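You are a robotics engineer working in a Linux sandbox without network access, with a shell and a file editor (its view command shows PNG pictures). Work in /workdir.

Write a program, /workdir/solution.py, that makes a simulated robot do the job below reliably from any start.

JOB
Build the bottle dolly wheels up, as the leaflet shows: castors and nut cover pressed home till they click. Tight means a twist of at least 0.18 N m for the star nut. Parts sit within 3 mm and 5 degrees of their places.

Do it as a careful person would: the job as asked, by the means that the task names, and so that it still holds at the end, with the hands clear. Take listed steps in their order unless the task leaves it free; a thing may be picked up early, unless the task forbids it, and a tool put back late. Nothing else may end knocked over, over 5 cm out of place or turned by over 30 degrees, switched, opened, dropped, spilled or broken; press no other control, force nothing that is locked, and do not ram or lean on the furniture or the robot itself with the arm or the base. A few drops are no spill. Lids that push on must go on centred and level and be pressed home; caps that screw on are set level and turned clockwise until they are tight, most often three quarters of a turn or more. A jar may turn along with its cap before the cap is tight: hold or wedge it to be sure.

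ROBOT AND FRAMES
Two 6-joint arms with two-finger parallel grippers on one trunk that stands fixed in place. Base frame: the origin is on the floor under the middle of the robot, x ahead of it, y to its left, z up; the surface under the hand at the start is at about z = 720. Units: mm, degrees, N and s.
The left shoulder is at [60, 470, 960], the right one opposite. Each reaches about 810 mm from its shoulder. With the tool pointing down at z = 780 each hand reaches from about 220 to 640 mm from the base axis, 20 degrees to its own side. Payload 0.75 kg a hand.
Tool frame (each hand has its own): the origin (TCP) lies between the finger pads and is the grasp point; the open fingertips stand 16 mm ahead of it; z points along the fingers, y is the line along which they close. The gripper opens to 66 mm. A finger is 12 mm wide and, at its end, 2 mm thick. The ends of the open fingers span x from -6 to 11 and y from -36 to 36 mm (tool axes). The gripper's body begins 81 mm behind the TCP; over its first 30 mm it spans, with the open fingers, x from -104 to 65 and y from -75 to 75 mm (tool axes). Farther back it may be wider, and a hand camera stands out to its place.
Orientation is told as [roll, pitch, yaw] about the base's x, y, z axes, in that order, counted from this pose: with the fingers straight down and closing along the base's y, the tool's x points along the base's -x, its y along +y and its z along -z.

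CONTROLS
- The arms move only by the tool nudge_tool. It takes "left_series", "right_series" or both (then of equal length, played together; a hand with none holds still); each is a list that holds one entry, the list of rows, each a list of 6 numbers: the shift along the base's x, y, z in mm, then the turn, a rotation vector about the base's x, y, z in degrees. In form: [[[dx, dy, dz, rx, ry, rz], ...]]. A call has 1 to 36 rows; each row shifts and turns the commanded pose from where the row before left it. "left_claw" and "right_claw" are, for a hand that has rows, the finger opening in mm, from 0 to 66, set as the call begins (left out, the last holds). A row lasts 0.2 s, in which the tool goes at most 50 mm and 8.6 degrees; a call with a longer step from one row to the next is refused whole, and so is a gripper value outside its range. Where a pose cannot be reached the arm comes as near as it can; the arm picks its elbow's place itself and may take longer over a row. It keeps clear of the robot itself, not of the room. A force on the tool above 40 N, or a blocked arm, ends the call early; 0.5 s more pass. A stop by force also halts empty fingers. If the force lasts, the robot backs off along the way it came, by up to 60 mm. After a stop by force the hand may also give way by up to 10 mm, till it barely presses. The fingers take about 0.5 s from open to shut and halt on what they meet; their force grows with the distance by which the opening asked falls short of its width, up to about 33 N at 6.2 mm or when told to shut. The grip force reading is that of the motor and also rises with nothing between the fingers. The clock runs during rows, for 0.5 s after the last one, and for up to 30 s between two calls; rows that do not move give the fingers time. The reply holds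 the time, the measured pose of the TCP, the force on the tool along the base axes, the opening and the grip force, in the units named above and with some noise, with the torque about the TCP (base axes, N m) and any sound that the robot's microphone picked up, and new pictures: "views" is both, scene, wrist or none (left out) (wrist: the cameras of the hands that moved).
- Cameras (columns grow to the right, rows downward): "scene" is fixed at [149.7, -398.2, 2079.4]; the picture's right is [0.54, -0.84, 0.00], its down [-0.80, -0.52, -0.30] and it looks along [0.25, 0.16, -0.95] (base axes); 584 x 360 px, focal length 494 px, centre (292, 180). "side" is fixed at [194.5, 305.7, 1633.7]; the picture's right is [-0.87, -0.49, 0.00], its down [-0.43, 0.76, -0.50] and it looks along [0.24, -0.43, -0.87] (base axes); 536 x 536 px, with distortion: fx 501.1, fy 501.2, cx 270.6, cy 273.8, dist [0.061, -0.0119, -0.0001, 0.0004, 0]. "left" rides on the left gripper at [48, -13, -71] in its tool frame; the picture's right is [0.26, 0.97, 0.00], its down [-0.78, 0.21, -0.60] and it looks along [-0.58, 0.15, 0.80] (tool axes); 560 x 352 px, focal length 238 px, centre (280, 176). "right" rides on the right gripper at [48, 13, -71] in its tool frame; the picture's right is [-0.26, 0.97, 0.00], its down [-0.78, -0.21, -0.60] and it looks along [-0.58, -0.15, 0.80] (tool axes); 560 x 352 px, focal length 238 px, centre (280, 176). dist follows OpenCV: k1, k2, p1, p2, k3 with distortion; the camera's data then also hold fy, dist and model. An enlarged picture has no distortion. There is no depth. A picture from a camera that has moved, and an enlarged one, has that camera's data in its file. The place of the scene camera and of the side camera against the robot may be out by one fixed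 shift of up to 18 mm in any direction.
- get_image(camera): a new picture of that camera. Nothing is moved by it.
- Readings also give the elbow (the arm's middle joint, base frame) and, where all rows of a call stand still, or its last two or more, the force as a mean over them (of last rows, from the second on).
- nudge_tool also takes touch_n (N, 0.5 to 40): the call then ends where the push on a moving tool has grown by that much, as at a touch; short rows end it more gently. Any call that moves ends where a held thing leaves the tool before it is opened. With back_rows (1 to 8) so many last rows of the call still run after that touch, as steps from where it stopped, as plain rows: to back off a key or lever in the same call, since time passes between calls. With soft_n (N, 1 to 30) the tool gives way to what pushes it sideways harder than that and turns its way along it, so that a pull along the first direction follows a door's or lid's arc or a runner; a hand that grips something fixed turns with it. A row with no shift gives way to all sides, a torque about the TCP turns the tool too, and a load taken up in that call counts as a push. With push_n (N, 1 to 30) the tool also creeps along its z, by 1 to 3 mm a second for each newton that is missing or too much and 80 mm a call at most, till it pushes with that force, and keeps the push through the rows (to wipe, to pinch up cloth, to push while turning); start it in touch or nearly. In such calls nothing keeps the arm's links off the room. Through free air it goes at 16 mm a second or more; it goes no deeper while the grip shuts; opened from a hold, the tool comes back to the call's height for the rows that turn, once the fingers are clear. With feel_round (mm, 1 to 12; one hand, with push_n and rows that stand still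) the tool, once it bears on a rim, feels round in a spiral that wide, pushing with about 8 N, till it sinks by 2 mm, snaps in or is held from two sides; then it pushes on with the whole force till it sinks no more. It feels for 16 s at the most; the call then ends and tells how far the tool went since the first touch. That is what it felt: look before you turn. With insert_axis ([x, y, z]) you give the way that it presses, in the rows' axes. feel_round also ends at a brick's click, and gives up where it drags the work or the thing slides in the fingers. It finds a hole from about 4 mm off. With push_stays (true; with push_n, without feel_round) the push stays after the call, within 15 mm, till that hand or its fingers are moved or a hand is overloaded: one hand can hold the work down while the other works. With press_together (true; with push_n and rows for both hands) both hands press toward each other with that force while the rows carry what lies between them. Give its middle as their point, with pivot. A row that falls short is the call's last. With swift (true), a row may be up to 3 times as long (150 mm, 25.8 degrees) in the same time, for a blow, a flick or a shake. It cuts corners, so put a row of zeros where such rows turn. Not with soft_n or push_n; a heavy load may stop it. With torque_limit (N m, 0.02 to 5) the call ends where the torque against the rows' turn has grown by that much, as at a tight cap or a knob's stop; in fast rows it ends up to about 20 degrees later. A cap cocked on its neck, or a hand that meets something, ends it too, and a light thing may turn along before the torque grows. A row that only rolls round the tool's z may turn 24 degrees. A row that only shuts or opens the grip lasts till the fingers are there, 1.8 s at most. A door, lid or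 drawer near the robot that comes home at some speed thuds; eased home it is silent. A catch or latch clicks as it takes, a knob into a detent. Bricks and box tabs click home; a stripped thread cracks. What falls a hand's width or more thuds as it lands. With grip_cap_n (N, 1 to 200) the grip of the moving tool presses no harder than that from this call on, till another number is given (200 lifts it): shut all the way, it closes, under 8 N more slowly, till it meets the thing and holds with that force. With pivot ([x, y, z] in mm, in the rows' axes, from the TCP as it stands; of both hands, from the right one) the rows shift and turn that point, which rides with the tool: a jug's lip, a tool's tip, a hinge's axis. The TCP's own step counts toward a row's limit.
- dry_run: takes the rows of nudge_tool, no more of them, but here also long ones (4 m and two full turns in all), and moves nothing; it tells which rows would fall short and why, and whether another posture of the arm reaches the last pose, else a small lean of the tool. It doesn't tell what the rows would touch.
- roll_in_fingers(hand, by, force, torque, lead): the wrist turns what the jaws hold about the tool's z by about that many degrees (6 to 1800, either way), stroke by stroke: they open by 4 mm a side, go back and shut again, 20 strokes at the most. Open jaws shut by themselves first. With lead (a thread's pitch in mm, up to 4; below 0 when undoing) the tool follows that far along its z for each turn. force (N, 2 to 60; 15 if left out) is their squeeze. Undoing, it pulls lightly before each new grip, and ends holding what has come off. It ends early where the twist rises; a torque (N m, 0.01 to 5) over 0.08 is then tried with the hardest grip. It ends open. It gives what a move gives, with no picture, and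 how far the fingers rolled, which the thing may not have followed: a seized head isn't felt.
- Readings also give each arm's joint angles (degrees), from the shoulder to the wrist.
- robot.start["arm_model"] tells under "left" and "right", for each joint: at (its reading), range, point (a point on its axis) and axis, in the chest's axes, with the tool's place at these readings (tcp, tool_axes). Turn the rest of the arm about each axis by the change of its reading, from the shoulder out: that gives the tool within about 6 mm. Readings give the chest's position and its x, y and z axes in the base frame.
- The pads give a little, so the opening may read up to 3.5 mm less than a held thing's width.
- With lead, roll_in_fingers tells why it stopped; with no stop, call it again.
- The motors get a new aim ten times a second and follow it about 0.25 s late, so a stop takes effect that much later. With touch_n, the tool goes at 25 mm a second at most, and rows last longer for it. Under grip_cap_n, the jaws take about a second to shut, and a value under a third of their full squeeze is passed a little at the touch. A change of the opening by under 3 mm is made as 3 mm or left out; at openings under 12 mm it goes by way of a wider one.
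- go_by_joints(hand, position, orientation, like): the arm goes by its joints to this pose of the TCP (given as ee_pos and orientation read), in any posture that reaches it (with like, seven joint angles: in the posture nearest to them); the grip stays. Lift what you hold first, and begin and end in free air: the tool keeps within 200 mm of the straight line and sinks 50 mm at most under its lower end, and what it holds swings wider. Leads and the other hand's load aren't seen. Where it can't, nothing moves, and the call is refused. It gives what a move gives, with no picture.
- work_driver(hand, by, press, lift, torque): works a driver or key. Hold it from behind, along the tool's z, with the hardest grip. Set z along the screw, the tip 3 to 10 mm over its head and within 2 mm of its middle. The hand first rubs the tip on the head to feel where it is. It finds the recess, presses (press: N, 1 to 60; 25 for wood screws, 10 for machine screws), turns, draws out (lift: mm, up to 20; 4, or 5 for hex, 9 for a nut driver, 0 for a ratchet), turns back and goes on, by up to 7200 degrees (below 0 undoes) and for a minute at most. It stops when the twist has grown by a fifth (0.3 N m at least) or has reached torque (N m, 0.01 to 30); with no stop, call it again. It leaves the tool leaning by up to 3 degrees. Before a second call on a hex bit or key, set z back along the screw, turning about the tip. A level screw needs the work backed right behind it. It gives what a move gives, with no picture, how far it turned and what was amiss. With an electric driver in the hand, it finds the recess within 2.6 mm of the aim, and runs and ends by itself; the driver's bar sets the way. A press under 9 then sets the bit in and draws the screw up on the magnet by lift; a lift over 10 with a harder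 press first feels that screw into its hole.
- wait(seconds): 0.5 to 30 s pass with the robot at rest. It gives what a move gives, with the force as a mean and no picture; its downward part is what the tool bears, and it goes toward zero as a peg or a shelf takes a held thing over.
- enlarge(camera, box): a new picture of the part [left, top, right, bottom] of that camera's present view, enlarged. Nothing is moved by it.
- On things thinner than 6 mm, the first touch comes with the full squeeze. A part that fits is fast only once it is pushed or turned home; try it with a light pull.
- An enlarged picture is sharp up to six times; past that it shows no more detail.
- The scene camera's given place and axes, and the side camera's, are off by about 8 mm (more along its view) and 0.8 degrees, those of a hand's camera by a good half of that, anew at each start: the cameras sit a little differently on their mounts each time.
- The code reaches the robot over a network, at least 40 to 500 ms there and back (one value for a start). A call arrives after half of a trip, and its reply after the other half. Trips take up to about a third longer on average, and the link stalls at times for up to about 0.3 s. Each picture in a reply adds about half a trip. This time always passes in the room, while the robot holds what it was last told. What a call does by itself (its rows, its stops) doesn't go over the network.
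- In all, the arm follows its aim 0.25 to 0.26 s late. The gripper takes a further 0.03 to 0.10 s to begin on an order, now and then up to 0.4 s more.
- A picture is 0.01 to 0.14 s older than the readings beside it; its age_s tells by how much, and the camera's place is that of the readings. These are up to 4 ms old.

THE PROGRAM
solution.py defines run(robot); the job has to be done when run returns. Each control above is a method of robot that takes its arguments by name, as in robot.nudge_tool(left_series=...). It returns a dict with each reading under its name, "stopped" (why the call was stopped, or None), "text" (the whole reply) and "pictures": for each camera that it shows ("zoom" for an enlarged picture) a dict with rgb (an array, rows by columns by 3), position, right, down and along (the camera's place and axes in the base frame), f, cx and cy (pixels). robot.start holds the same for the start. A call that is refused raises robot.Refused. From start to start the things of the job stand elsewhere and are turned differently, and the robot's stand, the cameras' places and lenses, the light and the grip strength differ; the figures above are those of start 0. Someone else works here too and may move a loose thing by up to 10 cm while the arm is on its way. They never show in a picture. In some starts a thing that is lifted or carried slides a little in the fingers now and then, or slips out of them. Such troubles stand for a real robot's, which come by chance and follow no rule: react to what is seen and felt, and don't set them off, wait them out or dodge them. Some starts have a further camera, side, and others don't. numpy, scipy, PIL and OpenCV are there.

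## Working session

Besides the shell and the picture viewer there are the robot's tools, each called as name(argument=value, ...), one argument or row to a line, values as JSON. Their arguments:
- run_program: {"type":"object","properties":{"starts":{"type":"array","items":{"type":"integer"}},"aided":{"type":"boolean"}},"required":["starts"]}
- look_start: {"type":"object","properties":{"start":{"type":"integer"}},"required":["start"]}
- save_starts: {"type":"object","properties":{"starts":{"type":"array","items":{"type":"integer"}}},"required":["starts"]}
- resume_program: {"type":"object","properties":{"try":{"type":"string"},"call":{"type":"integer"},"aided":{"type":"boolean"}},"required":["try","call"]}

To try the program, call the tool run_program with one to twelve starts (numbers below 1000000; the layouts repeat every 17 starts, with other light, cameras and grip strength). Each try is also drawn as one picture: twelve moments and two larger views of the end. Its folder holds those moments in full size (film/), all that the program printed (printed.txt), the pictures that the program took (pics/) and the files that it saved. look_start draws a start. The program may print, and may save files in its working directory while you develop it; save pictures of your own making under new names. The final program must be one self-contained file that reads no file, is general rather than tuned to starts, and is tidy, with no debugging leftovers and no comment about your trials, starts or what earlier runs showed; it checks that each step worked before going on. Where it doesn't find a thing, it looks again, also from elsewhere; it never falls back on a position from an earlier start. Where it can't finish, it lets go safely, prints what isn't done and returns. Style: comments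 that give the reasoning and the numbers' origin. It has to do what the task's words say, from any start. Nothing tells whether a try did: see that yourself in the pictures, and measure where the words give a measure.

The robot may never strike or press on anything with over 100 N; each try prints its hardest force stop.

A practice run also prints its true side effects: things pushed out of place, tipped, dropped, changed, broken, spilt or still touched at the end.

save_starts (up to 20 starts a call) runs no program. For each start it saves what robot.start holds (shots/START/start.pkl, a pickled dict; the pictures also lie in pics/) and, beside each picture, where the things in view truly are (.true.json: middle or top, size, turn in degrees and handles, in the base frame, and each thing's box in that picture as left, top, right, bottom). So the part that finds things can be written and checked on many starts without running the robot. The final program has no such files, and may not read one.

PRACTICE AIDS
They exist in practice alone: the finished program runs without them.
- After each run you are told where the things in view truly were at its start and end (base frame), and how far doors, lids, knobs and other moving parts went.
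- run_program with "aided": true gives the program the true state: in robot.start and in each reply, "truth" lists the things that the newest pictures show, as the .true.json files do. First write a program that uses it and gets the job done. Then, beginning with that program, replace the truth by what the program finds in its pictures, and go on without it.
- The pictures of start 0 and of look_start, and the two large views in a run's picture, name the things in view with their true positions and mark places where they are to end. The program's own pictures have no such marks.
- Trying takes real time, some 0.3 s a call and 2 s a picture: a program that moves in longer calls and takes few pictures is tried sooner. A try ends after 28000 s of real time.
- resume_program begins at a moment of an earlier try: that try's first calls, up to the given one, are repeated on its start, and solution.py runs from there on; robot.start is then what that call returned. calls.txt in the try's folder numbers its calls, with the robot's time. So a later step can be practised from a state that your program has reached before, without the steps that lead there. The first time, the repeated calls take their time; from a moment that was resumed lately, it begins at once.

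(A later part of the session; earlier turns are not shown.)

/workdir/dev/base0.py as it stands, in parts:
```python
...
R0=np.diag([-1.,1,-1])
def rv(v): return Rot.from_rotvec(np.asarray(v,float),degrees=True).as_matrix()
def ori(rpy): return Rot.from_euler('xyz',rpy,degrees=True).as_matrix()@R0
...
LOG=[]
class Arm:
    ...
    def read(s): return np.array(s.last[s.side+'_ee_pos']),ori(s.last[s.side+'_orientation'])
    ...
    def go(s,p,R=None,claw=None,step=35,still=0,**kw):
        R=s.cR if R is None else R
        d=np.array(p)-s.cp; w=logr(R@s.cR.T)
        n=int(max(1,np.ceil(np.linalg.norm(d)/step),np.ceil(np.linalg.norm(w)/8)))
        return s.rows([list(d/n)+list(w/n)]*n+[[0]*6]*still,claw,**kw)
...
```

```bash
cd /workdir; d=$(ls -d runs/* | tail -1); ls $d $d/pics; cut -c1-400 $d/printed.txt
```

```text
runs/004_start14:
calls.txt
film
film.png
log.pkl
pics
printed.txt
solution.py

runs/004_start14/pics:
000_left.json
000_left.png
000_right.json
000_right.png
000_scene.json
000_scene.png
000_side.json
000_side.png
043_left.json
043_left.png
044_zoom.json
044_zoom.png
047_left.json
047_left.png
049_left.json
049_left.png
054_right.json
054_right.png
056_right.json
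056_right.png
061_right.json
061_right.png
063_right.json
063_right.png
065_right.json
065_right.png
068_right.json
068_right.png
/workdir/runs/004_start14 2
t0.8 right cmd [ 375.3 -182.4  969.6] err [-0.5 -0.5 -0.1] [-0.2  0.2  0. ] F [-0.9, -0.7, -0.7] [0.02, -0.03, 0.03] w 66.0 0.1 q [42.4, 15.6, 0.0, 86.6, 0.0, 79.3, 42.2] 
t1.6 right cmd [ 375.3 -182.4  969.6] err [-0.5 -0.5 -0.1] [-0.2  0.2  0. ] F [-0.7, -0.2, -0.5] [0.01, -0.05, 0.0] w 66.0 0.0 q [42.4, 15.6, 0.0, 86.6, 0.0, 79.3, 42.2] 
t2.4 right cmd [ 375.3 -182.4  969.6] err [-0.5 -0.4  0. ] [-0.1  0.2  0. ] F [-1.1, -0.8, -0.5] [-0.01, -0.03, -0.03] w 66.0 0.0 q [42.4, 15.7, 0.0, 86.6, 0.0, 79.3, 42.2] 
t: 2.4
left_ee_pos: [330.7, 122.7, 1008.0]
left_orientation: [1.1, 1.0, -0.2]
left_wrist_force: [-0.7, 1.6, -0.4]
left_mean force: [-0.9, 1.88, -1.0]
left_moment: [-0.06, -0.06, -0.01]
left_grip_width: 66.0
left_gripper_force: 0.0
left_joint angles: [52.0, 17.3, 0.0, 76.7, 0.1, 87.5, 51.7]
left_elbow: [149.9, 354.9, 1228.8]
right_ee_pos: [374.8, -182.8, 969.6]
right_orientation: [-1.0, 1.1, 0.1]
right_wrist_force: [-1.1, -0.8, -0.5]
right_mean force: [-1.17, -1.11, -0.52]
right_moment: [-0.01, -0.03, -0.03]
right_grip_width: 66.0
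right_gripper_force: 0.0
right_joint angles: [42.4, 15.7, 0.0, 86.6, 0.0, 79.3, 42.2]
right_elbow: [162.0, -377.1, 1233.0]
right joints allow a turn about the tool's z of: [130.0, -210.0]
chest position: [0.1, 0.2, 960.2]
chest axes: [[1.0, 0.0, 0.0], [0.0, 1.0, 0.0], [0.0, 0.0, 1.0]]
t3.2 right cmd [ 375.3 -182.4  974.6] err [-1.7 -1.7 -4. ] [-0.5  0.6  0. ] F [-2.5, -2.3, -2.3] [0.03, -0.07, 0.02] w 66.0 0.0 q [42.4, 15.7, 0.0, 86.4, 0.0, 80.0, 42.2] 
t4.0 right cmd [ 375.3 -182.4  969.6] err [-0.2 -0.4  0.8] [-0.1  0.2  0. ] F [-0.6, -0.8, 0.9] [0.0, 0.02, 0.03] w 66.0 0.0 q [42.4, 15.7, 0.0, 86.4, 0.0, 79.5, 42.2] 
t4.8 right cmd [ 376.3 -182.4  969.6] err [-0.9 -0.1  0.7] [-0.1  0.1  0. ] F [-1.3, -1.6, -0.4] [0.01, 0.01, 0.01] w 66.0 0.0 q [42.4, 15.7, 0.0, 86.4, 0.0, 79.4, 42.2] 
t5.5 right cmd [ 377.3 -182.4  969.6] err [-1.9 -0.1  0.8] [-0.   0.1 -0. ] F [-3.3, -2.4, 0.3] [0.0, -0.01, -0.04] w 66.0 0.1 q [42.4, 15.7, 0.0, 86.4, 0.0, 79.4, 42.2] 
t6.3 right cmd [ 378.3 -182.4  969.6] err [-2.8  0.   0.5] [-0.1  0.1  0. ] F [-2.8, -2.5, -0.4] [0.04, -0.04, -0.06] w 66.0 0.1 q [42.4, 15.7, 0.0, 86.3, 0.0, 79.4, 42.2] 
t7.1 right cmd [ 379.3 -182.4  969.6] err [-3.3  0.5 -0.2] [-0.2  0.2  0. ] F [-4.5, -2.7, -1.5] [0.01, -0.04, -0.06] w 66.0 0.0 q [42.4, 16.0, 0.0, 86.2, 0.0, 79.5, 42.2] 
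t7.9 right cmd [ 380.3 -182.4  969.6] err [-3.6  1.1  0.9] [-0.1  0.2  0. ] F [-4.6, -3.6, -2.0] [0.03, -0.02, -0.05] w 66.0 0.0 q [42.3, 16.1, 0.0, 85.8, 0.0, 79.7, 42.1] 
t8.7 right cmd [ 379.3 -182.4  969.6] err [-2.5  1.2  1. ] [-0.1  0.2  0. ] F [-3.7, -3.9, 0.2] [0.03, -0.02, -0.01] w 66.0 0.1 q [42.3, 16.1, 0.0, 85.8, 0.0, 79.7, 42.1] 
t9.5 right cmd [ 378.3 -182.4  969.6] err [-1.4  1.2  1. ] [-0.1  0.2  0. ] F [-1.5, -1.7, -0.3] [0.0, 0.0, -0.04] w 66.0 0.1 q [42.3, 16.1, 0.0, 85.7, 0.0, 79.7, 42.1] 
t10.3 right cmd [ 377.3 -182.4  969.6] err [-0.3  1.2  1. ] [-0.1  0.2  0. ] F [-0.1, -1.0, -0.6] [-0.05, 0.01, -0.03] w 66.0 0.1 q [42.3, 16.1, 0.0, 85.7, 0.0, 79.7, 42.1] 
t11.1 right cmd [ 376.3 -182.4  969.6] err [0.7 1.2 1. ] [-0.1  0.2  0. ] F [0.0, 0.2, 0.7] [-0.02, 0.08, 0.01] w 66.0 0.1 q [42.3, 16.1, 0.0, 85.7, 0.0, 79.7, 42.1] 
t11.9 right cmd [ 375.3 -182.4  969.6] err [1.9 1.3 0.9] [-0.1  0.1  0. ] F [3.6, 1.9, 1.1] [-0.03, 0.03, 0.01] w 66.0 0.1 q [42.3, 16.1, 0.0, 85.8, 0.0, 79.5, 42.1] 
t12.7 right cmd [ 375.3 -181.4  969.6] err [1.9 0.3 0.8] [-0.1  0.1  0. ] F [2.2, 0.9, 0.8] [0.01, 0.03, 0.07] w 66.0 0.1 q [42.3, 16.1, 0.0, 85.8, 0.0, 79.5, 42.1] 
t13.4 right cmd [ 375.3 -180.4  969.6] err [ 1.8 -0.7  0.8] [-0.1  0.1  0. ] F [2.0, 1.6, -0.1] [-0.02, 0.07, 0.07] w 66.0 0.0 q [42.3, 16.1, 0.0, 85.8, 0.0, 79.5, 42.2] 
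t14.2 right cmd [ 375.3 -179.4  969.6] err [ 1.8 -1.7  0.8] [-0.1  0.1 -0.1] F [0.7, -0.5, 1.2] [0.0, 0.04, 0.07] w 66.0 0.1 q [42.3, 16.1, 0.0, 85.8, 0.0, 79.5, 42.3] 
t15.0 right cmd [ 375.3 -178.4  969.6] err [ 1.8 -2.6  0.8] [-0.1  0.1 -0.1] F [-1.3, -2.0, -0.9] [0.04, -0.04, 0.05] w 66.0 0.1 q [42.3, 16.1, 0.0, 85.8, 0.0, 79.5, 42.3] 
t15.8 right cmd [ 375.3 -177.4  969.6] err [ 1.  -3.1  0.7] [-0.1  0.1 -0.2] F [-2.7, -2.4, -0.8] [0.06, 0.01, 0.06] w 66.0 0.1 q [42.5, 16.1, 0.0, 85.8, 0.0, 79.6, 42.5] 
t16.6 right cmd [ 375.3 -178.4  969.6] err [ 1.  -2.   0.8] [-0.1  0.1 -0.2] F [-1.9, -3.0, 0.0] [0.02, -0.05, 0.01] w 66.0 0.1 q [42.5, 16.1, 0.0, 85.8, 0.0, 79.6, 42.5] 
t17.4 right cmd [ 375.3 -179.4  969.6] err [ 1.  -1.   0.8] [-0.1  0.1 -0.2] F [-0.7, -1.5, 0.4] [0.03, -0.02, -0.01] w 66.0 0.1 q [42.5, 16.1, 0.0, 85.8, 0.0, 79.6, 42.5] 
t18.2 right cmd [ 375.3 -180.4  969.6] err [1.  0.  0.8] [-0.1  0.1 -0.2] F [0.8, 1.0, -0.6] [-0.02, 0.02, 0.01] w 66.0 0.1 q [42.5, 16.1, 0.0, 85.8, 0.0, 79.6, 42.5] 
t19.0 right cmd [ 375.3 -181.4  969.6] err [1.  1.1 0.7] [-0.1  0.1 -0.2] F [1.8, 2.3, 0.9] [-0.02, 0.02, -0.03] w 66.0 0.1 q [42.5, 16.1, 0.0, 85.8, 0.0, 79.5, 42.5] 
t19.8 right cmd [ 375.3 -182.4  969.6] err [0.9 1.9 0.2] [-0.1  0.1 -0.2] F [2.6, 3.1, 0.9] [-0.06, 0.04, -0.06] w 66.0 0.1 q [42.5, 16.1, 0.0, 85.9, 0.0, 79.5, 42.5] 
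t20.6 right cmd [ 375.3 -182.4  970.6] err [ 0.7  1.9 -1.4] [-0.1  0.2 -0.2] F [3.5, 3.0, 0.6] [0.05, 0.02, -0.03] w 66.0 0.0 q [42.5, 16.1, 0.0, 86.0, 0.0, 79.5, 42.5] 
t21.4 right cmd [ 375.3 -182.4  971.6] err [ 0.3  1.5 -2.4] [-0.2  0.3 -0.2] F [2.9, 2.3, 0.0] [0.01, -0.05, -0.06] w 66.0 0.0 q [42.5, 16.1, 0.0, 86.0, 0.0, 79.6, 42.5] 
t22.1 right cmd [ 375.3 -182.4  972.6] err [-0.1  0.8 -3.4] [-0.4  0.4 -0.2] F [1.8, 1.3, -1.7] [0.02, -0.05, -0.05] w 66.0 0.1 q [42.5, 16.1, 0.0, 86.0, 0.0, 79.8, 42.5] 
t22.9 right cmd [ 375.3 -182.4  973.6] err [-0.6  0.3 -4.3] [-0.5  0.6 -0.2] F [-0.6, -1.0, -0.7] [0.04, -0.02, -0.04] w 66.0 0.1 q [42.5, 16.1, 0.0, 86.0, 0.0, 80.0, 42.5] 
t23.7 right cmd [ 375.3 -182.4  974.6] err [-1.   0.  -5.2] [-0.6  0.7 -0.2] F [0.6, 0.0, -1.3] [0.03, -0.06, -0.08] w 66.0 0.0 q [42.5, 16.1, 0.0, 86.0, 0.0, 80.1, 42.5] 
t24.5 right cmd [ 375.3 -182.4  973.6] err [-1.  0. -4.] [-0.6  0.7 -0.2] F [1.3, 2.1, -0.5] [-0.03, 0.04, -0.06] w 66.0 0.1 q [42.5, 16.1, 0.0, 86.0, 0.0, 80.1, 42.5] 
t25.3 right cmd [ 375.3 -182.4  972.6] err [-0.6  0.3 -3. ] [-0.5  0.5 -0.2] F [2.3, 2.4, -0.8] [-0.02, 0.04, -0.06] w 66.0 0.0 q [42.5, 16.0, 0.0, 86.0, 0.0, 80.0, 42.5] 
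t26.1 right cmd [ 375.3 -182.4  971.6] err [-0.4  0.6 -1.9] [-0.4  0.4 -0.2] F [1.7, 1.8, 0.6] [-0.04, 0.02, -0.02] w 66.0 0.1 q [42.5, 16.0, 0.0, 86.0, 0.0, 79.9, 42.5] 
t26.9 right cmd [ 375.3 -182.4  970.6] err [ 0.5  1.3 -1. ] [-0.2  0.2 -0.2] F [2.2, 2.8, 0.4] [-0.07, 0.03, -0.01] w 66.0 0.1 q [42.5, 16.0, 0.0, 86.0, 0.0, 79.6, 42.5] 
t27.7 right cmd [ 375.3 -182.4  969.6] err [0.8 1.6 0. ] [-0.1  0.1 -0.2] F [2.5, 3.5, 0.7] [-0.02, 0.04, -0.04] w 66.0 0.0 q [42.5, 16.0, 0.0, 86.0, 0.0, 79.4, 42.5] 
t29.5 left cmd [ 350.  300. 1000.] err [ 1.2 -2.3  0.8] [-0.2  0.4  0.1] F [4.0, -3.3, 1.4] [0.1, 0.03, 0.05] w 66.0 0.1 q [30.4, -2.7, 0.0, 104.6, 0.4, 78.4, 30.3] 
t31.1 left cmd [430. 320. 860.] err [-7.  -0.6  2.8] [-0.4  0.6 -0.1] F [-4.8, 1.2, 0.1] [0.04, 0.04, 0.03] w 66.0 0.1 q [22.2, 17.0, 0.0, 106.7, 0.7, 56.7, 21.8] 
pic 0.42165255546569824
taken
2.79 times; it has an f, cx and cy of its own
t34.3 left cmd [430. 320. 800.] err [ 0.1 -0.8  7.2] [-0.7  1.6  0.6] F [-0.2, -0.2, 3.2] [0.01, 0.05, 0.0] w 66.0 0.1 q [21.6, 24.9, 0.0, 106.9, 1.5, 49.4, -73.9] 
t35.6 left cmd [430. 420. 800.] err [0.4 0.2 5.5] [-0.3  1.5 -0.3] F [1.1, 0.8, 1.4] [0.02, -0.04, 0.02] w 66.0 0.0 q [-2.9, 23.8, 0.0, 112.7, 26.1, 51.0, -115.8] 
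t39.0 left cmd [ 430.  400. 1000.] err [-1.1  1.6 -3.4] [-1.1  1.  -0.1] F [-1.7, 0.8, -1.8] [-0.04, 0.0, -0.02] w 66.0 0.0 q [9.8, 4.6, 0.0, 96.5, 1.3, 79.7, 9.4] 
t40.8 right cmd [380. -10. 950.] err [-0.1 -1.3 -4.1] [-0.2  0.9 -0.5] F [-6.2, -9.1, -0.9] [0.01, -0.01, -0.06] w 66.0 0.0 q [54.9, 48.2, 0.0, 36.1, 0.6, 96.4, 10.4] 
t42.4 right cmd [400.  20. 850.] err [-0.5 -4.  -3.6] [-0.4  0.9 -0.4] F [-6.0, -8.2, -1.0] [-0.02, 0.05, 0.02] w 66.0 0.0 q [54.9, 64.1, 0.0, 24.2, 0.6, 92.5, 10.2] 
t43.5 right cmd [400.  20. 810.] err [ 0.6 -2.   2.1] [ 0.6  0.3 -0.3] F [1.7, 1.0, 1.9] [-0.04, -0.02, -0.05] w 66.0 0.0 q [54.9, 63.8, 0.0, 31.5, 0.6, 84.5, 10.1] 
t44.8 right cmd [400.  20. 900.] err [ -0.2  -2.7 -27.5] [ 0.1  0.6 -0.1] F [1.8, 2.5, -0.1] [0.0, -0.07, -0.02] w 66.0 0.1 q [54.9, 66.0, 0.0, 15.5, 0.6, 98.8, 10.1] 
t47.4 right cmd [ 380. -280.  900.] err [ -1.5  -0.2 -23.2] [-0.   0.3  0.4] F [4.2, 2.9, -1.3] [0.03, 0.05, 0.0] w 66.0 0.0 q [30.7, 12.0, 0.0, 111.2, 0.2, 57.1, 30.1] 
t48.5 right cmd [ 360. -280.  820.] err [ -0.1  -3.1 -13.3] [ 0.5 -0.7 -0.2] F [0.8, 1.0, 1.4] [-0.01, 0.02, 0.04] w 66.0 0.1 q [31.9, 17.7, 0.0, 119.8, 0.2, 41.7, 31.9] 
t50.1 right cmd [ 490. -280.  850.] err [ -8.5  -2.4 -22.4] [ 0.2  0.3 -0. ] F [-5.5, -2.2, 0.9] [-0.03, 0.0, -0.03] w 66.0 0.0 q [23.8, 31.4, 0.0, 90.4, 0.4, 58.5, 23.6] 
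t51.8 right cmd [ 490. -280.  850.] err [ -7.7  -2.1 -22.5] [0.2 0.3 0.1] F [-4.3, -1.1, 0.5] [-0.04, 0.01, -0.04] w 30.1 0.0 q [23.8, 31.5, 0.0, 90.1, 0.4, 58.6, 23.5] 
t53.3 right cmd [ 490. -280.  850.] err [ -7.4  -2.  -22.4] [0.2 0.3 0.1] F [-4.1, -0.8, 0.6] [0.01, 0.05, -0.05] w 0.0 25.7 q [23.8, 31.5, 0.0, 90.0, 0.4, 58.6, 23.5] 
right hand would fall short: row 1 (row 1: joint 2 at its end (1 is at the shoulder); short by 89.0 mm and 0.0 degrees; no clear posture reaches the last pose from here)
```

```bash
cd /workdir; cat > dev/mont.py <<'EOF'
import sys, numpy as np, cv2
out=sys.argv[1]; cols=int(sys.argv[2]); fs=sys.argv[3:]
sc=1.0
if fs[0].startswith('x'): sc=float(fs[0][1:]); fs=fs[1:]
ims=[]
for f in fs:
    im=cv2.imread(f)
    if sc!=1: im=cv2.resize(im,None,fx=sc,fy=sc,interpolation=cv2.INTER_AREA if sc<1 else cv2.INTER_CUBIC)
    cv2.putText(im,f.split('/')[-1][:-4],(3,14),0,0.5,(0,0,255),1); ims.append(im)
H=max(i.shape[0] for i in ims); W=max(i.shape[1] for i in ims)
rows=(len(ims)+cols-1)//cols
M=np.zeros((rows*H,cols*W,3),np.uint8)
for k,im in enumerate(ims): M[k//cols*H:k//cols*H+im.shape[0],k%cols*W:k%cols*W+im.shape[1]]=im
cv2.imwrite(out,M)
EOF
cd runs/004_start14/pics; python3 /workdir/dev/mont.py /workdir/view/a.png 3 04*.png 05*.png 06*.png
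```

```text
(no output)
```

View /workdir/view/a.png

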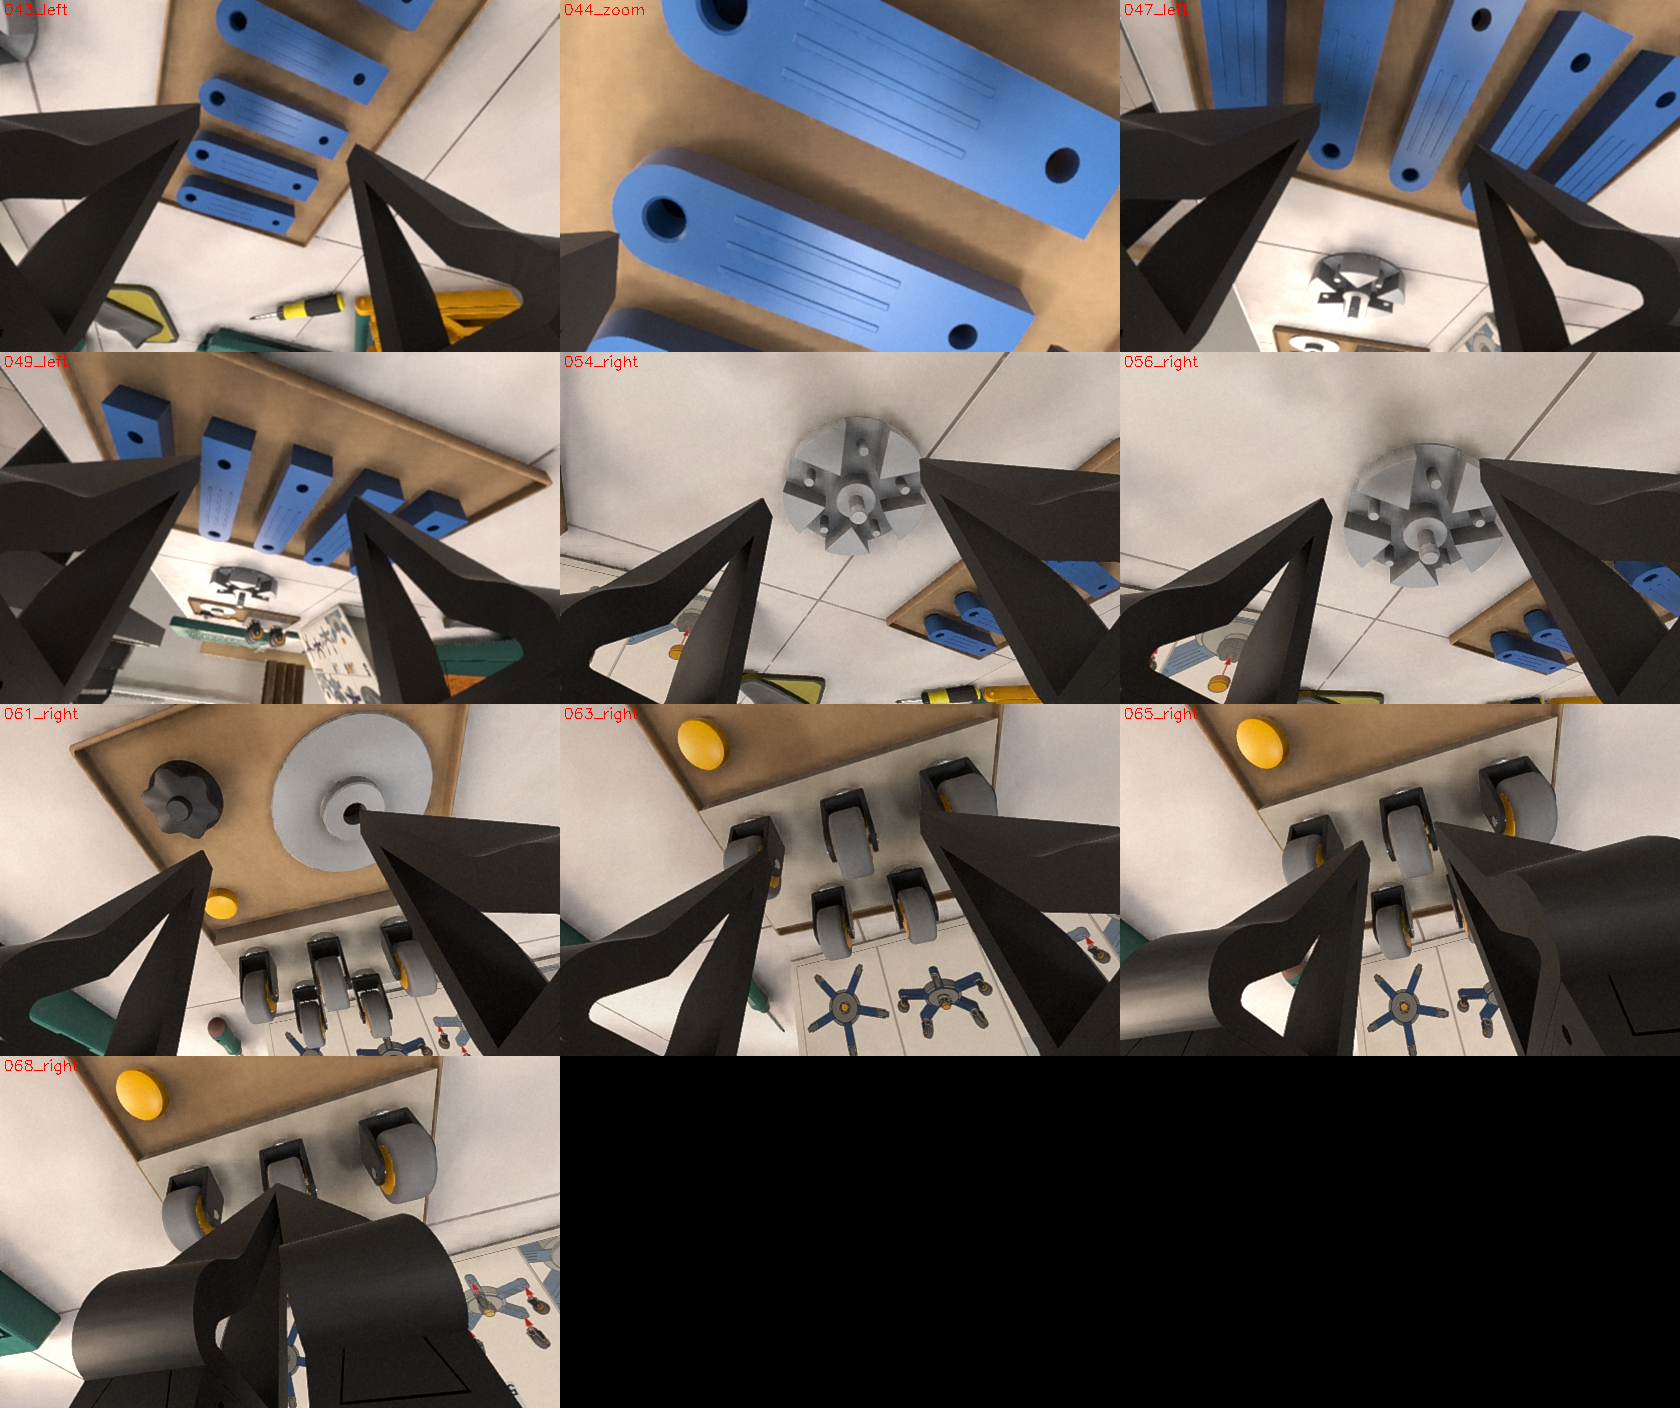

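```bash
cd /workdir
cat > dev/kin0.py <<'EOF'
def rx(a): return rv([a,0,0])
def ry(a): return rv([0,a,0])
def rz(a): return rv([0,0,a])
def shoulder(side): return np.array([60.,470 if side=='left' else -470,960])
def fk(side,q):
    A=rz(q[0])@ry(q[1]); e=shoulder(side)+A@[60,0,300]
    B=A@ry(q[2]); w=e+B@[0,0,300]
    R=B@rz(q[3])@ry(q[4])@rz(q[5])
    return w+R[:,2]*199.7,R
def ik(side,p,R):
    w=np.array(p)-R[:,2]*199.7-shoulder(side)
    a=np.degrees(np.arctan2(w[1],w[0])); r=np.hypot(w[0],w[1]); D=np.hypot(r,w[2]); L=np.hypot(60,300)
    cb=(D*D-L*L-300**2)/(2*L*300)
    if abs(cb)>1: return None
    bend=np.arccos(cb)
    up=np.arctan2(r,w[2])-np.arctan2(300*np.sin(bend),L+300*np.cos(bend))
    off=np.arctan2(60,300)
    b=np.degrees(up-off); c=np.degrees(bend+off)
    M=(rz(a)@ry(b+c)).T@R
    e=np.degrees(np.arccos(np.clip(M[2,2],-1,1)))
    d=np.degrees(np.arctan2(M[1,2],M[0,2])); f=np.degrees(np.arctan2(M[2,1],-M[2,0]))
    return np.array([a,b,c,d,e,f])
def okq(q): return q is not None and q[1]<66 and q[2]>28 and q[2]<165 and abs(q[3])<110 and 12<q[4]<120 and abs(q[5])<165
CAMP={'left':np.array([48,-13,-71.]),'right':np.array([48,13,-71.])}
def zoom_at(robot,A,pt,rad):
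    p,R=A.read(); pic=robot.start['pictures'][A.side]
    p0=np.array(robot.start[A.side+'_ee_pos']); Rs=ori(robot.start[A.side+'_orientation'])
    C=R@Rs.T@np.array([pic['right'],pic['down'],pic['along']]).T; c=p+R@Rs.T@(pic['position']-p0)
    v=C.T@(np.array(pt)-c); u=238.2*v[:2]/v[2]+[280,176]; h=min(175,rad*238.2/v[2]*np.linalg.norm(v)/v[2]); w=h*560/352
    u=np.clip(u,[w,h],[560-w,352-h])
    return robot.enlarge(camera=A.side,box=[float(u[0]-w),float(u[1]-h),float(u[0]+w),float(u[1]+h)])
def view(robot,A,tag,pt,dist,yaw,pitch,roll,rad,off=8):
    R=rz(yaw)@ry(pitch)@rx(roll)@R0; p=np.array(pt)-R@[off,0,dist]
    if not okq(ik(A.side,p,R)): print('skip',tag,yaw,pitch,roll); return
    low=min((p+R@np.array(c))[2] for c in [(0,36,16),(0,-36,16),(-104,0,-81),(65,75,-81),(65,-75,-81),(80,30,-60),(-30,75,-81),(-30,-75,-81)])
    if low<805: print('low',tag,yaw,pitch,roll); return
    A.go(p,R,still=2)
    r=zoom_at(robot,A,pt,rad)
    LOG.append((tag,dict(pic=r['pictures']['zoom'],read={k:v for k,v in A.last.items() if k not in('pictures','text')},cmd=(A.cp.copy(),A.cR.copy()),side=A.side,truth=r.get('truth'))))
    print('  shot',len(LOG)-1,tag,yaw,pitch,roll)
def dump(): pickle.dump(LOG,open('log.pkl','wb'))
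EOF
cat dev/base0.py dev/kin0.py - > solution.py <<'EOF'
def run(robot):
    R=Arm(robot,'right'); L=Arm(robot,'left')
    L.go([350,300,1000],ori([0,0,0]))
    T={}
    for t in robot.start['truth']: T.setdefault(t['name'],[]).append(t['centre'])
    for yaw,pitch,roll in [(0,0,0),(-90,0,0),(-90,-30,0),(-90,30,0),(0,-40,0),(0,25,0),(90,-30,0),(90,25,0)]:
        view(robot,L,'arm',[408,286,736],130,yaw,pitch,roll,85)
    L.go([350,400,1000],ori([0,0,0]))
    for yaw,pitch,roll in [(0,0,0),(0,-30,0),(50,-35,0),(50,20,0),(100,0,0),(100,-20,-10),(-30,0,20),(50,-45,0)]:
        view(robot,R,'hub',T['dolly hub'][0],125,yaw,pitch,roll,85)
    R.go([380,-300,950],ori([0,0,0]))
    for n,rad,d in (('clamp plate',65,120),('star nut',40,110),('nut cover',30,110)):
      for yaw,pitch,roll in [(0,0,0),(0,25,0),(90,-35,0),(90,20,0)]:
        view(robot,R,n,T[n][0],d,yaw,pitch,roll,rad)
    for c in T['castor']:
      R.go([400,-330,950],ori([0,0,0]))
      for yaw,pitch,roll in [(0,0,0),(0,-35,0),(90,-35,0),(90,20,0),(-90,-25,0)]:
        view(robot,R,'castor %s'%c,c,120,yaw,pitch,roll,55)
    dump()
EOF
```

```text
(no output)
```

run_program(
  starts=[2],
  aided=true,
)

```text
start 2: the program ran to its end; ended at 135 s after 110 calls; force stops 0; side effects: none; picture: runs/005_start2/film.png
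truly, at the start (base frame, mm): dolly hub middle [412.0, -33.0, 745.0], turned 179.0 degrees; dolly arm middle [266.0, 270.0, 736.0], turned -89.0 degrees; dolly arm middle [322.0, 271.0, 736.0], turned -89.0 degrees; dolly arm middle [378.0, 272.0, 736.0], turned -89.0 degrees; dolly arm middle [434.0, 273.0, 736.0], turned -89.0 degrees; dolly arm middle [490.0, 275.0, 736.0], turned -89.0 degrees; clamp plate middle [280.0, -305.0, 731.0], turned -90.0 degrees; star nut middle [227.0, -404.0, 734.0], turned 84.0 degrees; nut cover middle [315.0, -405.0, 729.0], turned -90.0 degrees; castor middle [388.0, -214.0, 734.0], turned -117.0 degrees; castor middle [393.0, -345.0, 755.0], turned 0.0 degrees; castor middle [495.0, -225.0, 737.0], turned -102.0 degrees; castor middle [463.0, -314.0, 755.0], turned 0.0 degrees; castor middle [463.0, -376.0, 755.0], turned 0.0 degrees; fourth castor wheel middle [470.0, -314.0, 778.0], turned to -0.0 degrees (shut 0.0, open 360.0); second castor wheel middle [400.0, -345.0, 778.0], turned to -0.0 degrees (shut 0.0, open 360.0)
truly, at the end (base frame, mm): dolly hub middle [404.0, -31.0, 745.0], turned -176.0 degrees; dolly arm middle [266.0, 270.0, 736.0], turned -89.0 degrees; dolly arm middle [322.0, 271.0, 736.0], turned -89.0 degrees; dolly arm middle [378.0, 272.0, 736.0], turned -89.0 degrees; dolly arm middle [434.0, 273.0, 736.0], turned -89.0 degrees; dolly arm middle [490.0, 275.0, 736.0], turned -89.0 degrees; clamp plate middle [280.0, -305.0, 731.0], turned -90.0 degrees; star nut middle [227.0, -404.0, 734.0], turned 84.0 degrees; nut cover middle [315.0, -405.0, 729.0], turned -90.0 degrees; castor middle [388.0, -214.0, 734.0], turned -117.0 degrees; castor middle [393.0, -345.0, 755.0], turned 0.0 degrees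; castor middle [495.0, -225.0, 737.0], turned -102.0 degrees; castor middle [463.0, -314.0, 755.0], turned 0.0 degrees; castor middle [463.0, -376.0, 755.0], turned 0.0 degrees; first castor wheel middle [364.0, -210.0, 734.0], turned to 0.0 degrees (shut 0.0, open 360.0); third castor wheel middle [472.0, -227.0, 738.0], turned to -2.9 degrees (shut 0.0, open 360.0)
truly, parts that move: fourth castor wheel turns from 0 (shut) to 360 (open) degrees: -0 at the start, -0 to -0 on the way, -0 at the end; second castor wheel turns from 0 (shut) to 360 (open) degrees: -0 at the start, -0 to -0 on the way, -0 at the end; first castor wheel turns from 0 (shut) to 360 (open) degrees: 0 at the start, 0 to 0 on the way, 0 at the end; third castor wheel turns from 0 (shut) to 360 (open) degrees: -2.9 at the start, -2.9 to -2.9 on the way, -2.9 at the end; fifth castor wheel turns from 0 (shut) to 360 (open) degrees: -0 at the start, -0 to -0 on the way, -0 at the end
875.] err [-122.4  203.1  -70.3] [   9.8   -5.4 -125.9] F [-4.0, -3.5, 0.7] [-0.01, 0.07, -0.49] w 65.9 0.1 q [54.5, 31.0, 0.0, 96.9, -10.3, 47.4, -172.7] 
  shot 41 castor [463.0, -314.0, 755.0] 0 0 0
t122.3 right cmd [ 400.7 -314.   857.9] err [-99.5 205.  -64. ] [ 72.8  -1.1 -99.9] F [0.8, 1.1, 1.0] [0.05, 0.08, 0.08] w 65.9 0.0 q [71.5, 29.3, 0.0, 113.5, -60.2, 41.2, -116.6] 
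  shot 42 castor [463.0, -314.0, 755.0] 0 -35 0
t124.5 right cmd [ 463.  -376.3  857.9] err [-132.   234.8  -67.8] [  30.2   78.7 -136.1] F [-0.9, 4.0, -3.9] [0.2, 0.17, -0.48] w 65.9 0.0 q [51.0, 21.9, 0.0, 130.1, -172.9, 8.3, -59.7] 
  shot 43 castor [463.0, -314.0, 755.0] 90 -35 0
t125.6 right cmd [ 463.  -265.4  865. ] err [-132.   120.8  -76.7] [  41.6    4.2 -165.1] F [-1.0, -0.7, -2.3] [-0.04, 0.02, 0.01] w 65.9 0.0 q [51.0, 21.9, 0.0, 129.5, -164.6, 6.0, -70.0] 
  shot 44 castor [463.0, -314.0, 755.0] 90 20 0
t126.5 right cmd [ 463.  -270.5  867.1] err [-134.7  128.2  -79.1] [ 47.3 -21.8  19.8] F [-3.9, 2.6, -1.0] [0.22, 0.22, -0.66] w 65.9 0.0 q [51.0, 21.8, 0.0, 129.2, -172.0, 4.9, -61.9] 
  shot 45 castor [463.0, -314.0, 755.0] -90 -25 0
t127.4 right cmd [ 400. -330.  950.] err [ -71.5  187.9 -161.6] [ 36.4  -1.2 -74.3] F [-5.4, 8.1, -1.0] [0.41, 0.61, -1.28] w 65.9 0.0 q [51.0, 21.8, 0.0, 129.1, -172.0, 4.9, -60.5] 
t128.1 right cmd [ 471. -376.  875.] err [-134.2  229.3  -91.7] [ 37.1  -2.2 -74.4] F [-7.9, 4.7, 3.6] [0.38, 0.54, -1.22] w 65.9 0.1 q [49.8, 23.0, 0.0, 129.1, -172.7, 6.6, -60.9] 
  shot 46 castor [463.0, -376.0, 755.0] 0 0 0
t129.7 right cmd [ 400.7 -376.   857.9] err [-103.9  233.7  -81.6] [ 67.2   6.6 -43.7] F [1.1, 0.1, 2.0] [0.0, 0.07, -0.02] w 65.9 0.0 q [67.0, 30.0, 0.0, 138.3, -139.3, 43.7, -89.4] 
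  shot 47 castor [463.0, -376.0, 755.0] 0 -35 0
t130.9 right cmd [ 463.  -438.3  857.9] err [-156.2  283.9  -86.7] [  40.2   66.7 -107.5] F [-0.4, 2.5, -2.5] [-0.1, 0.08, -0.35] w 65.9 0.1 q [54.0, 29.9, 0.0, 142.1, -174.1, 44.5, -81.2] 
  shot 48 castor [463.0, -376.0, 755.0] 90 -35 0
t132.5 right cmd [ 463.  -327.4  865. ] err [-156.7  224.7  -87.9] [  54.5  -20.3 -131.7] F [-2.9, -5.0, -2.1] [0.34, 0.15, -0.43] w 65.9 0.1 q [65.6, 27.8, 0.0, 121.1, -83.4, 21.5, -172.2] 
  shot 49 castor [463.0, -376.0, 755.0] 90 20 0
t134.6 right cmd [ 463.  -332.5  867.1] err [-155.9  227.6  -89.5] [  4.6 -46.1  17.4] F [-0.9, -3.9, 2.2] [-0.01, 0.03, 0.08] w 65.9 0.1 q [76.9, 42.3, 0.0, 101.5, -62.8, 62.6, -156.4] 
  shot 50 castor [463.0, -376.0, 755.0] -90 -25 0
```

```bash
cd /workdir; d=$(ls -d runs/* | tail -1); echo $d; grep -E 'shot|skip|low' $d/printed.txt | tr '\n' ';'; cat > dev/logmont.py <<'EOF'
import sys,pickle,numpy as np,cv2
L=pickle.load(open(sys.argv[1]+'/log.pkl','rb')); cols=int(sys.argv[2]); sc=float(sys.argv[3]); idx=eval(sys.argv[4])
ims=[]
for i in idx:
    im=cv2.resize(L[i][1]['pic']['rgb'][...,::-1].copy(),None,fx=sc,fy=sc,interpolation=cv2.INTER_AREA if sc<1 else cv2.INTER_CUBIC); cv2.putText(im,'%d %s'%(i,L[i][0]),(3,14),0,0.5,(0,0,255),1); ims.append(im)
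H=max(i.shape[0] for i in ims); W=max(i.shape[1] for i in ims)
M=np.zeros(((len(ims)+cols-1)//cols*H,cols*W,3),np.uint8)
for k,im in enumerate(ims): M[k//cols*H:k//cols*H+im.shape[0],k%cols*W:k%cols*W+im.shape[1]]=im
cv2.imwrite('/workdir/view/a.png',M)
EOF
```

```text
runs/005_start2
  shot 0 arm 0 0 0;  shot 1 arm -90 0 0;  shot 2 arm -90 -30 0;  shot 3 arm -90 30 0;  shot 4 arm 0 -40 0;  shot 5 arm 0 25 0;  shot 6 arm 90 -30 0;  shot 7 arm 90 25 0;  shot 8 hub 0 0 0;  shot 9 hub 0 -30 0;  shot 10 hub 50 -35 0;skip hub 50 20 0;  shot 11 hub 100 0 0;  shot 12 hub 100 -20 -10;  shot 13 hub -30 0 20;skip hub 50 -45 0;  shot 14 clamp plate 0 0 0;  shot 15 clamp plate 0 25 0;  shot 16 clamp plate 90 -35 0;  shot 17 clamp plate 90 20 0;  shot 18 star nut 0 0 0;  shot 19 star nut 0 25 0;  shot 20 star nut 90 -35 0;  shot 21 star nut 90 20 0;  shot 22 nut cover 0 0 0;  shot 23 nut cover 0 25 0;  shot 24 nut cover 90 -35 0;  shot 25 nut cover 90 20 0;  shot 26 castor [388.0, -214.0, 734.0] 0 0 0;  shot 27 castor [388.0, -214.0, 734.0] 0 -35 0;  shot 28 castor [388.0, -214.0, 734.0] 90 -35 0;  shot 29 castor [388.0, -214.0, 734.0] 90 20 0;  shot 30 castor [388.0, -214.0, 734.0] -90 -25 0;  shot 31 castor [393.0, -345.0, 755.0] 0 0 0;  shot 32 castor [393.0, -345.0, 755.0] 0 -35 0;  shot 33 castor [393.0, -345.0, 755.0] 90 -35 0;  shot 34 castor [393.0, -345.0, 755.0] 90 20 0;  shot 35 castor [393.0, -345.0, 755.0] -90 -25 0;  shot 36 castor [495.0, -225.0, 737.0] 0 0 0;  shot 37 castor [495.0, -225.0, 737.0] 0 -35 0;  shot 38 castor [495.0, -225.0, 737.0] 90 -35 0;  shot 39 castor [495.0, -225.0, 737.0] 90 20 0;  shot 40 castor [495.0, -225.0, 737.0] -90 -25 0;  shot 41 castor [463.0, -314.0, 755.0] 0 0 0;  shot 42 castor [463.0, -314.0, 755.0] 0 -35 0;  shot 43 castor [463.0,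 -314.0, 755.0] 90 -35 0;  shot 44 castor [463.0, -314.0, 755.0] 90 20 0;  shot 45 castor [463.0, -314.0, 755.0] -90 -25 0;  shot 46 castor [463.0, -376.0, 755.0] 0 0 0;  shot 47 castor [463.0, -376.0, 755.0] 0 -35 0;  shot 48 castor [463.0, -376.0, 755.0] 90 -35 0;  shot 49 castor [463.0, -376.0, 755.0] 90 20 0;  shot 50 castor [463.0, -376.0, 755.0] -90 -25 0;
```

```bash
cd /workdir; python3 dev/logmont.py runs/005_start2 3 1 "[0,2,4,6,7,8,10,11,13]"; cp view/a.png view/b.png;  python3 dev/logmont.py runs/005_start2 3 1 "[14,16,17,18,20,21,22,24,26,27,28,29]"
```

```text
(no output)
```

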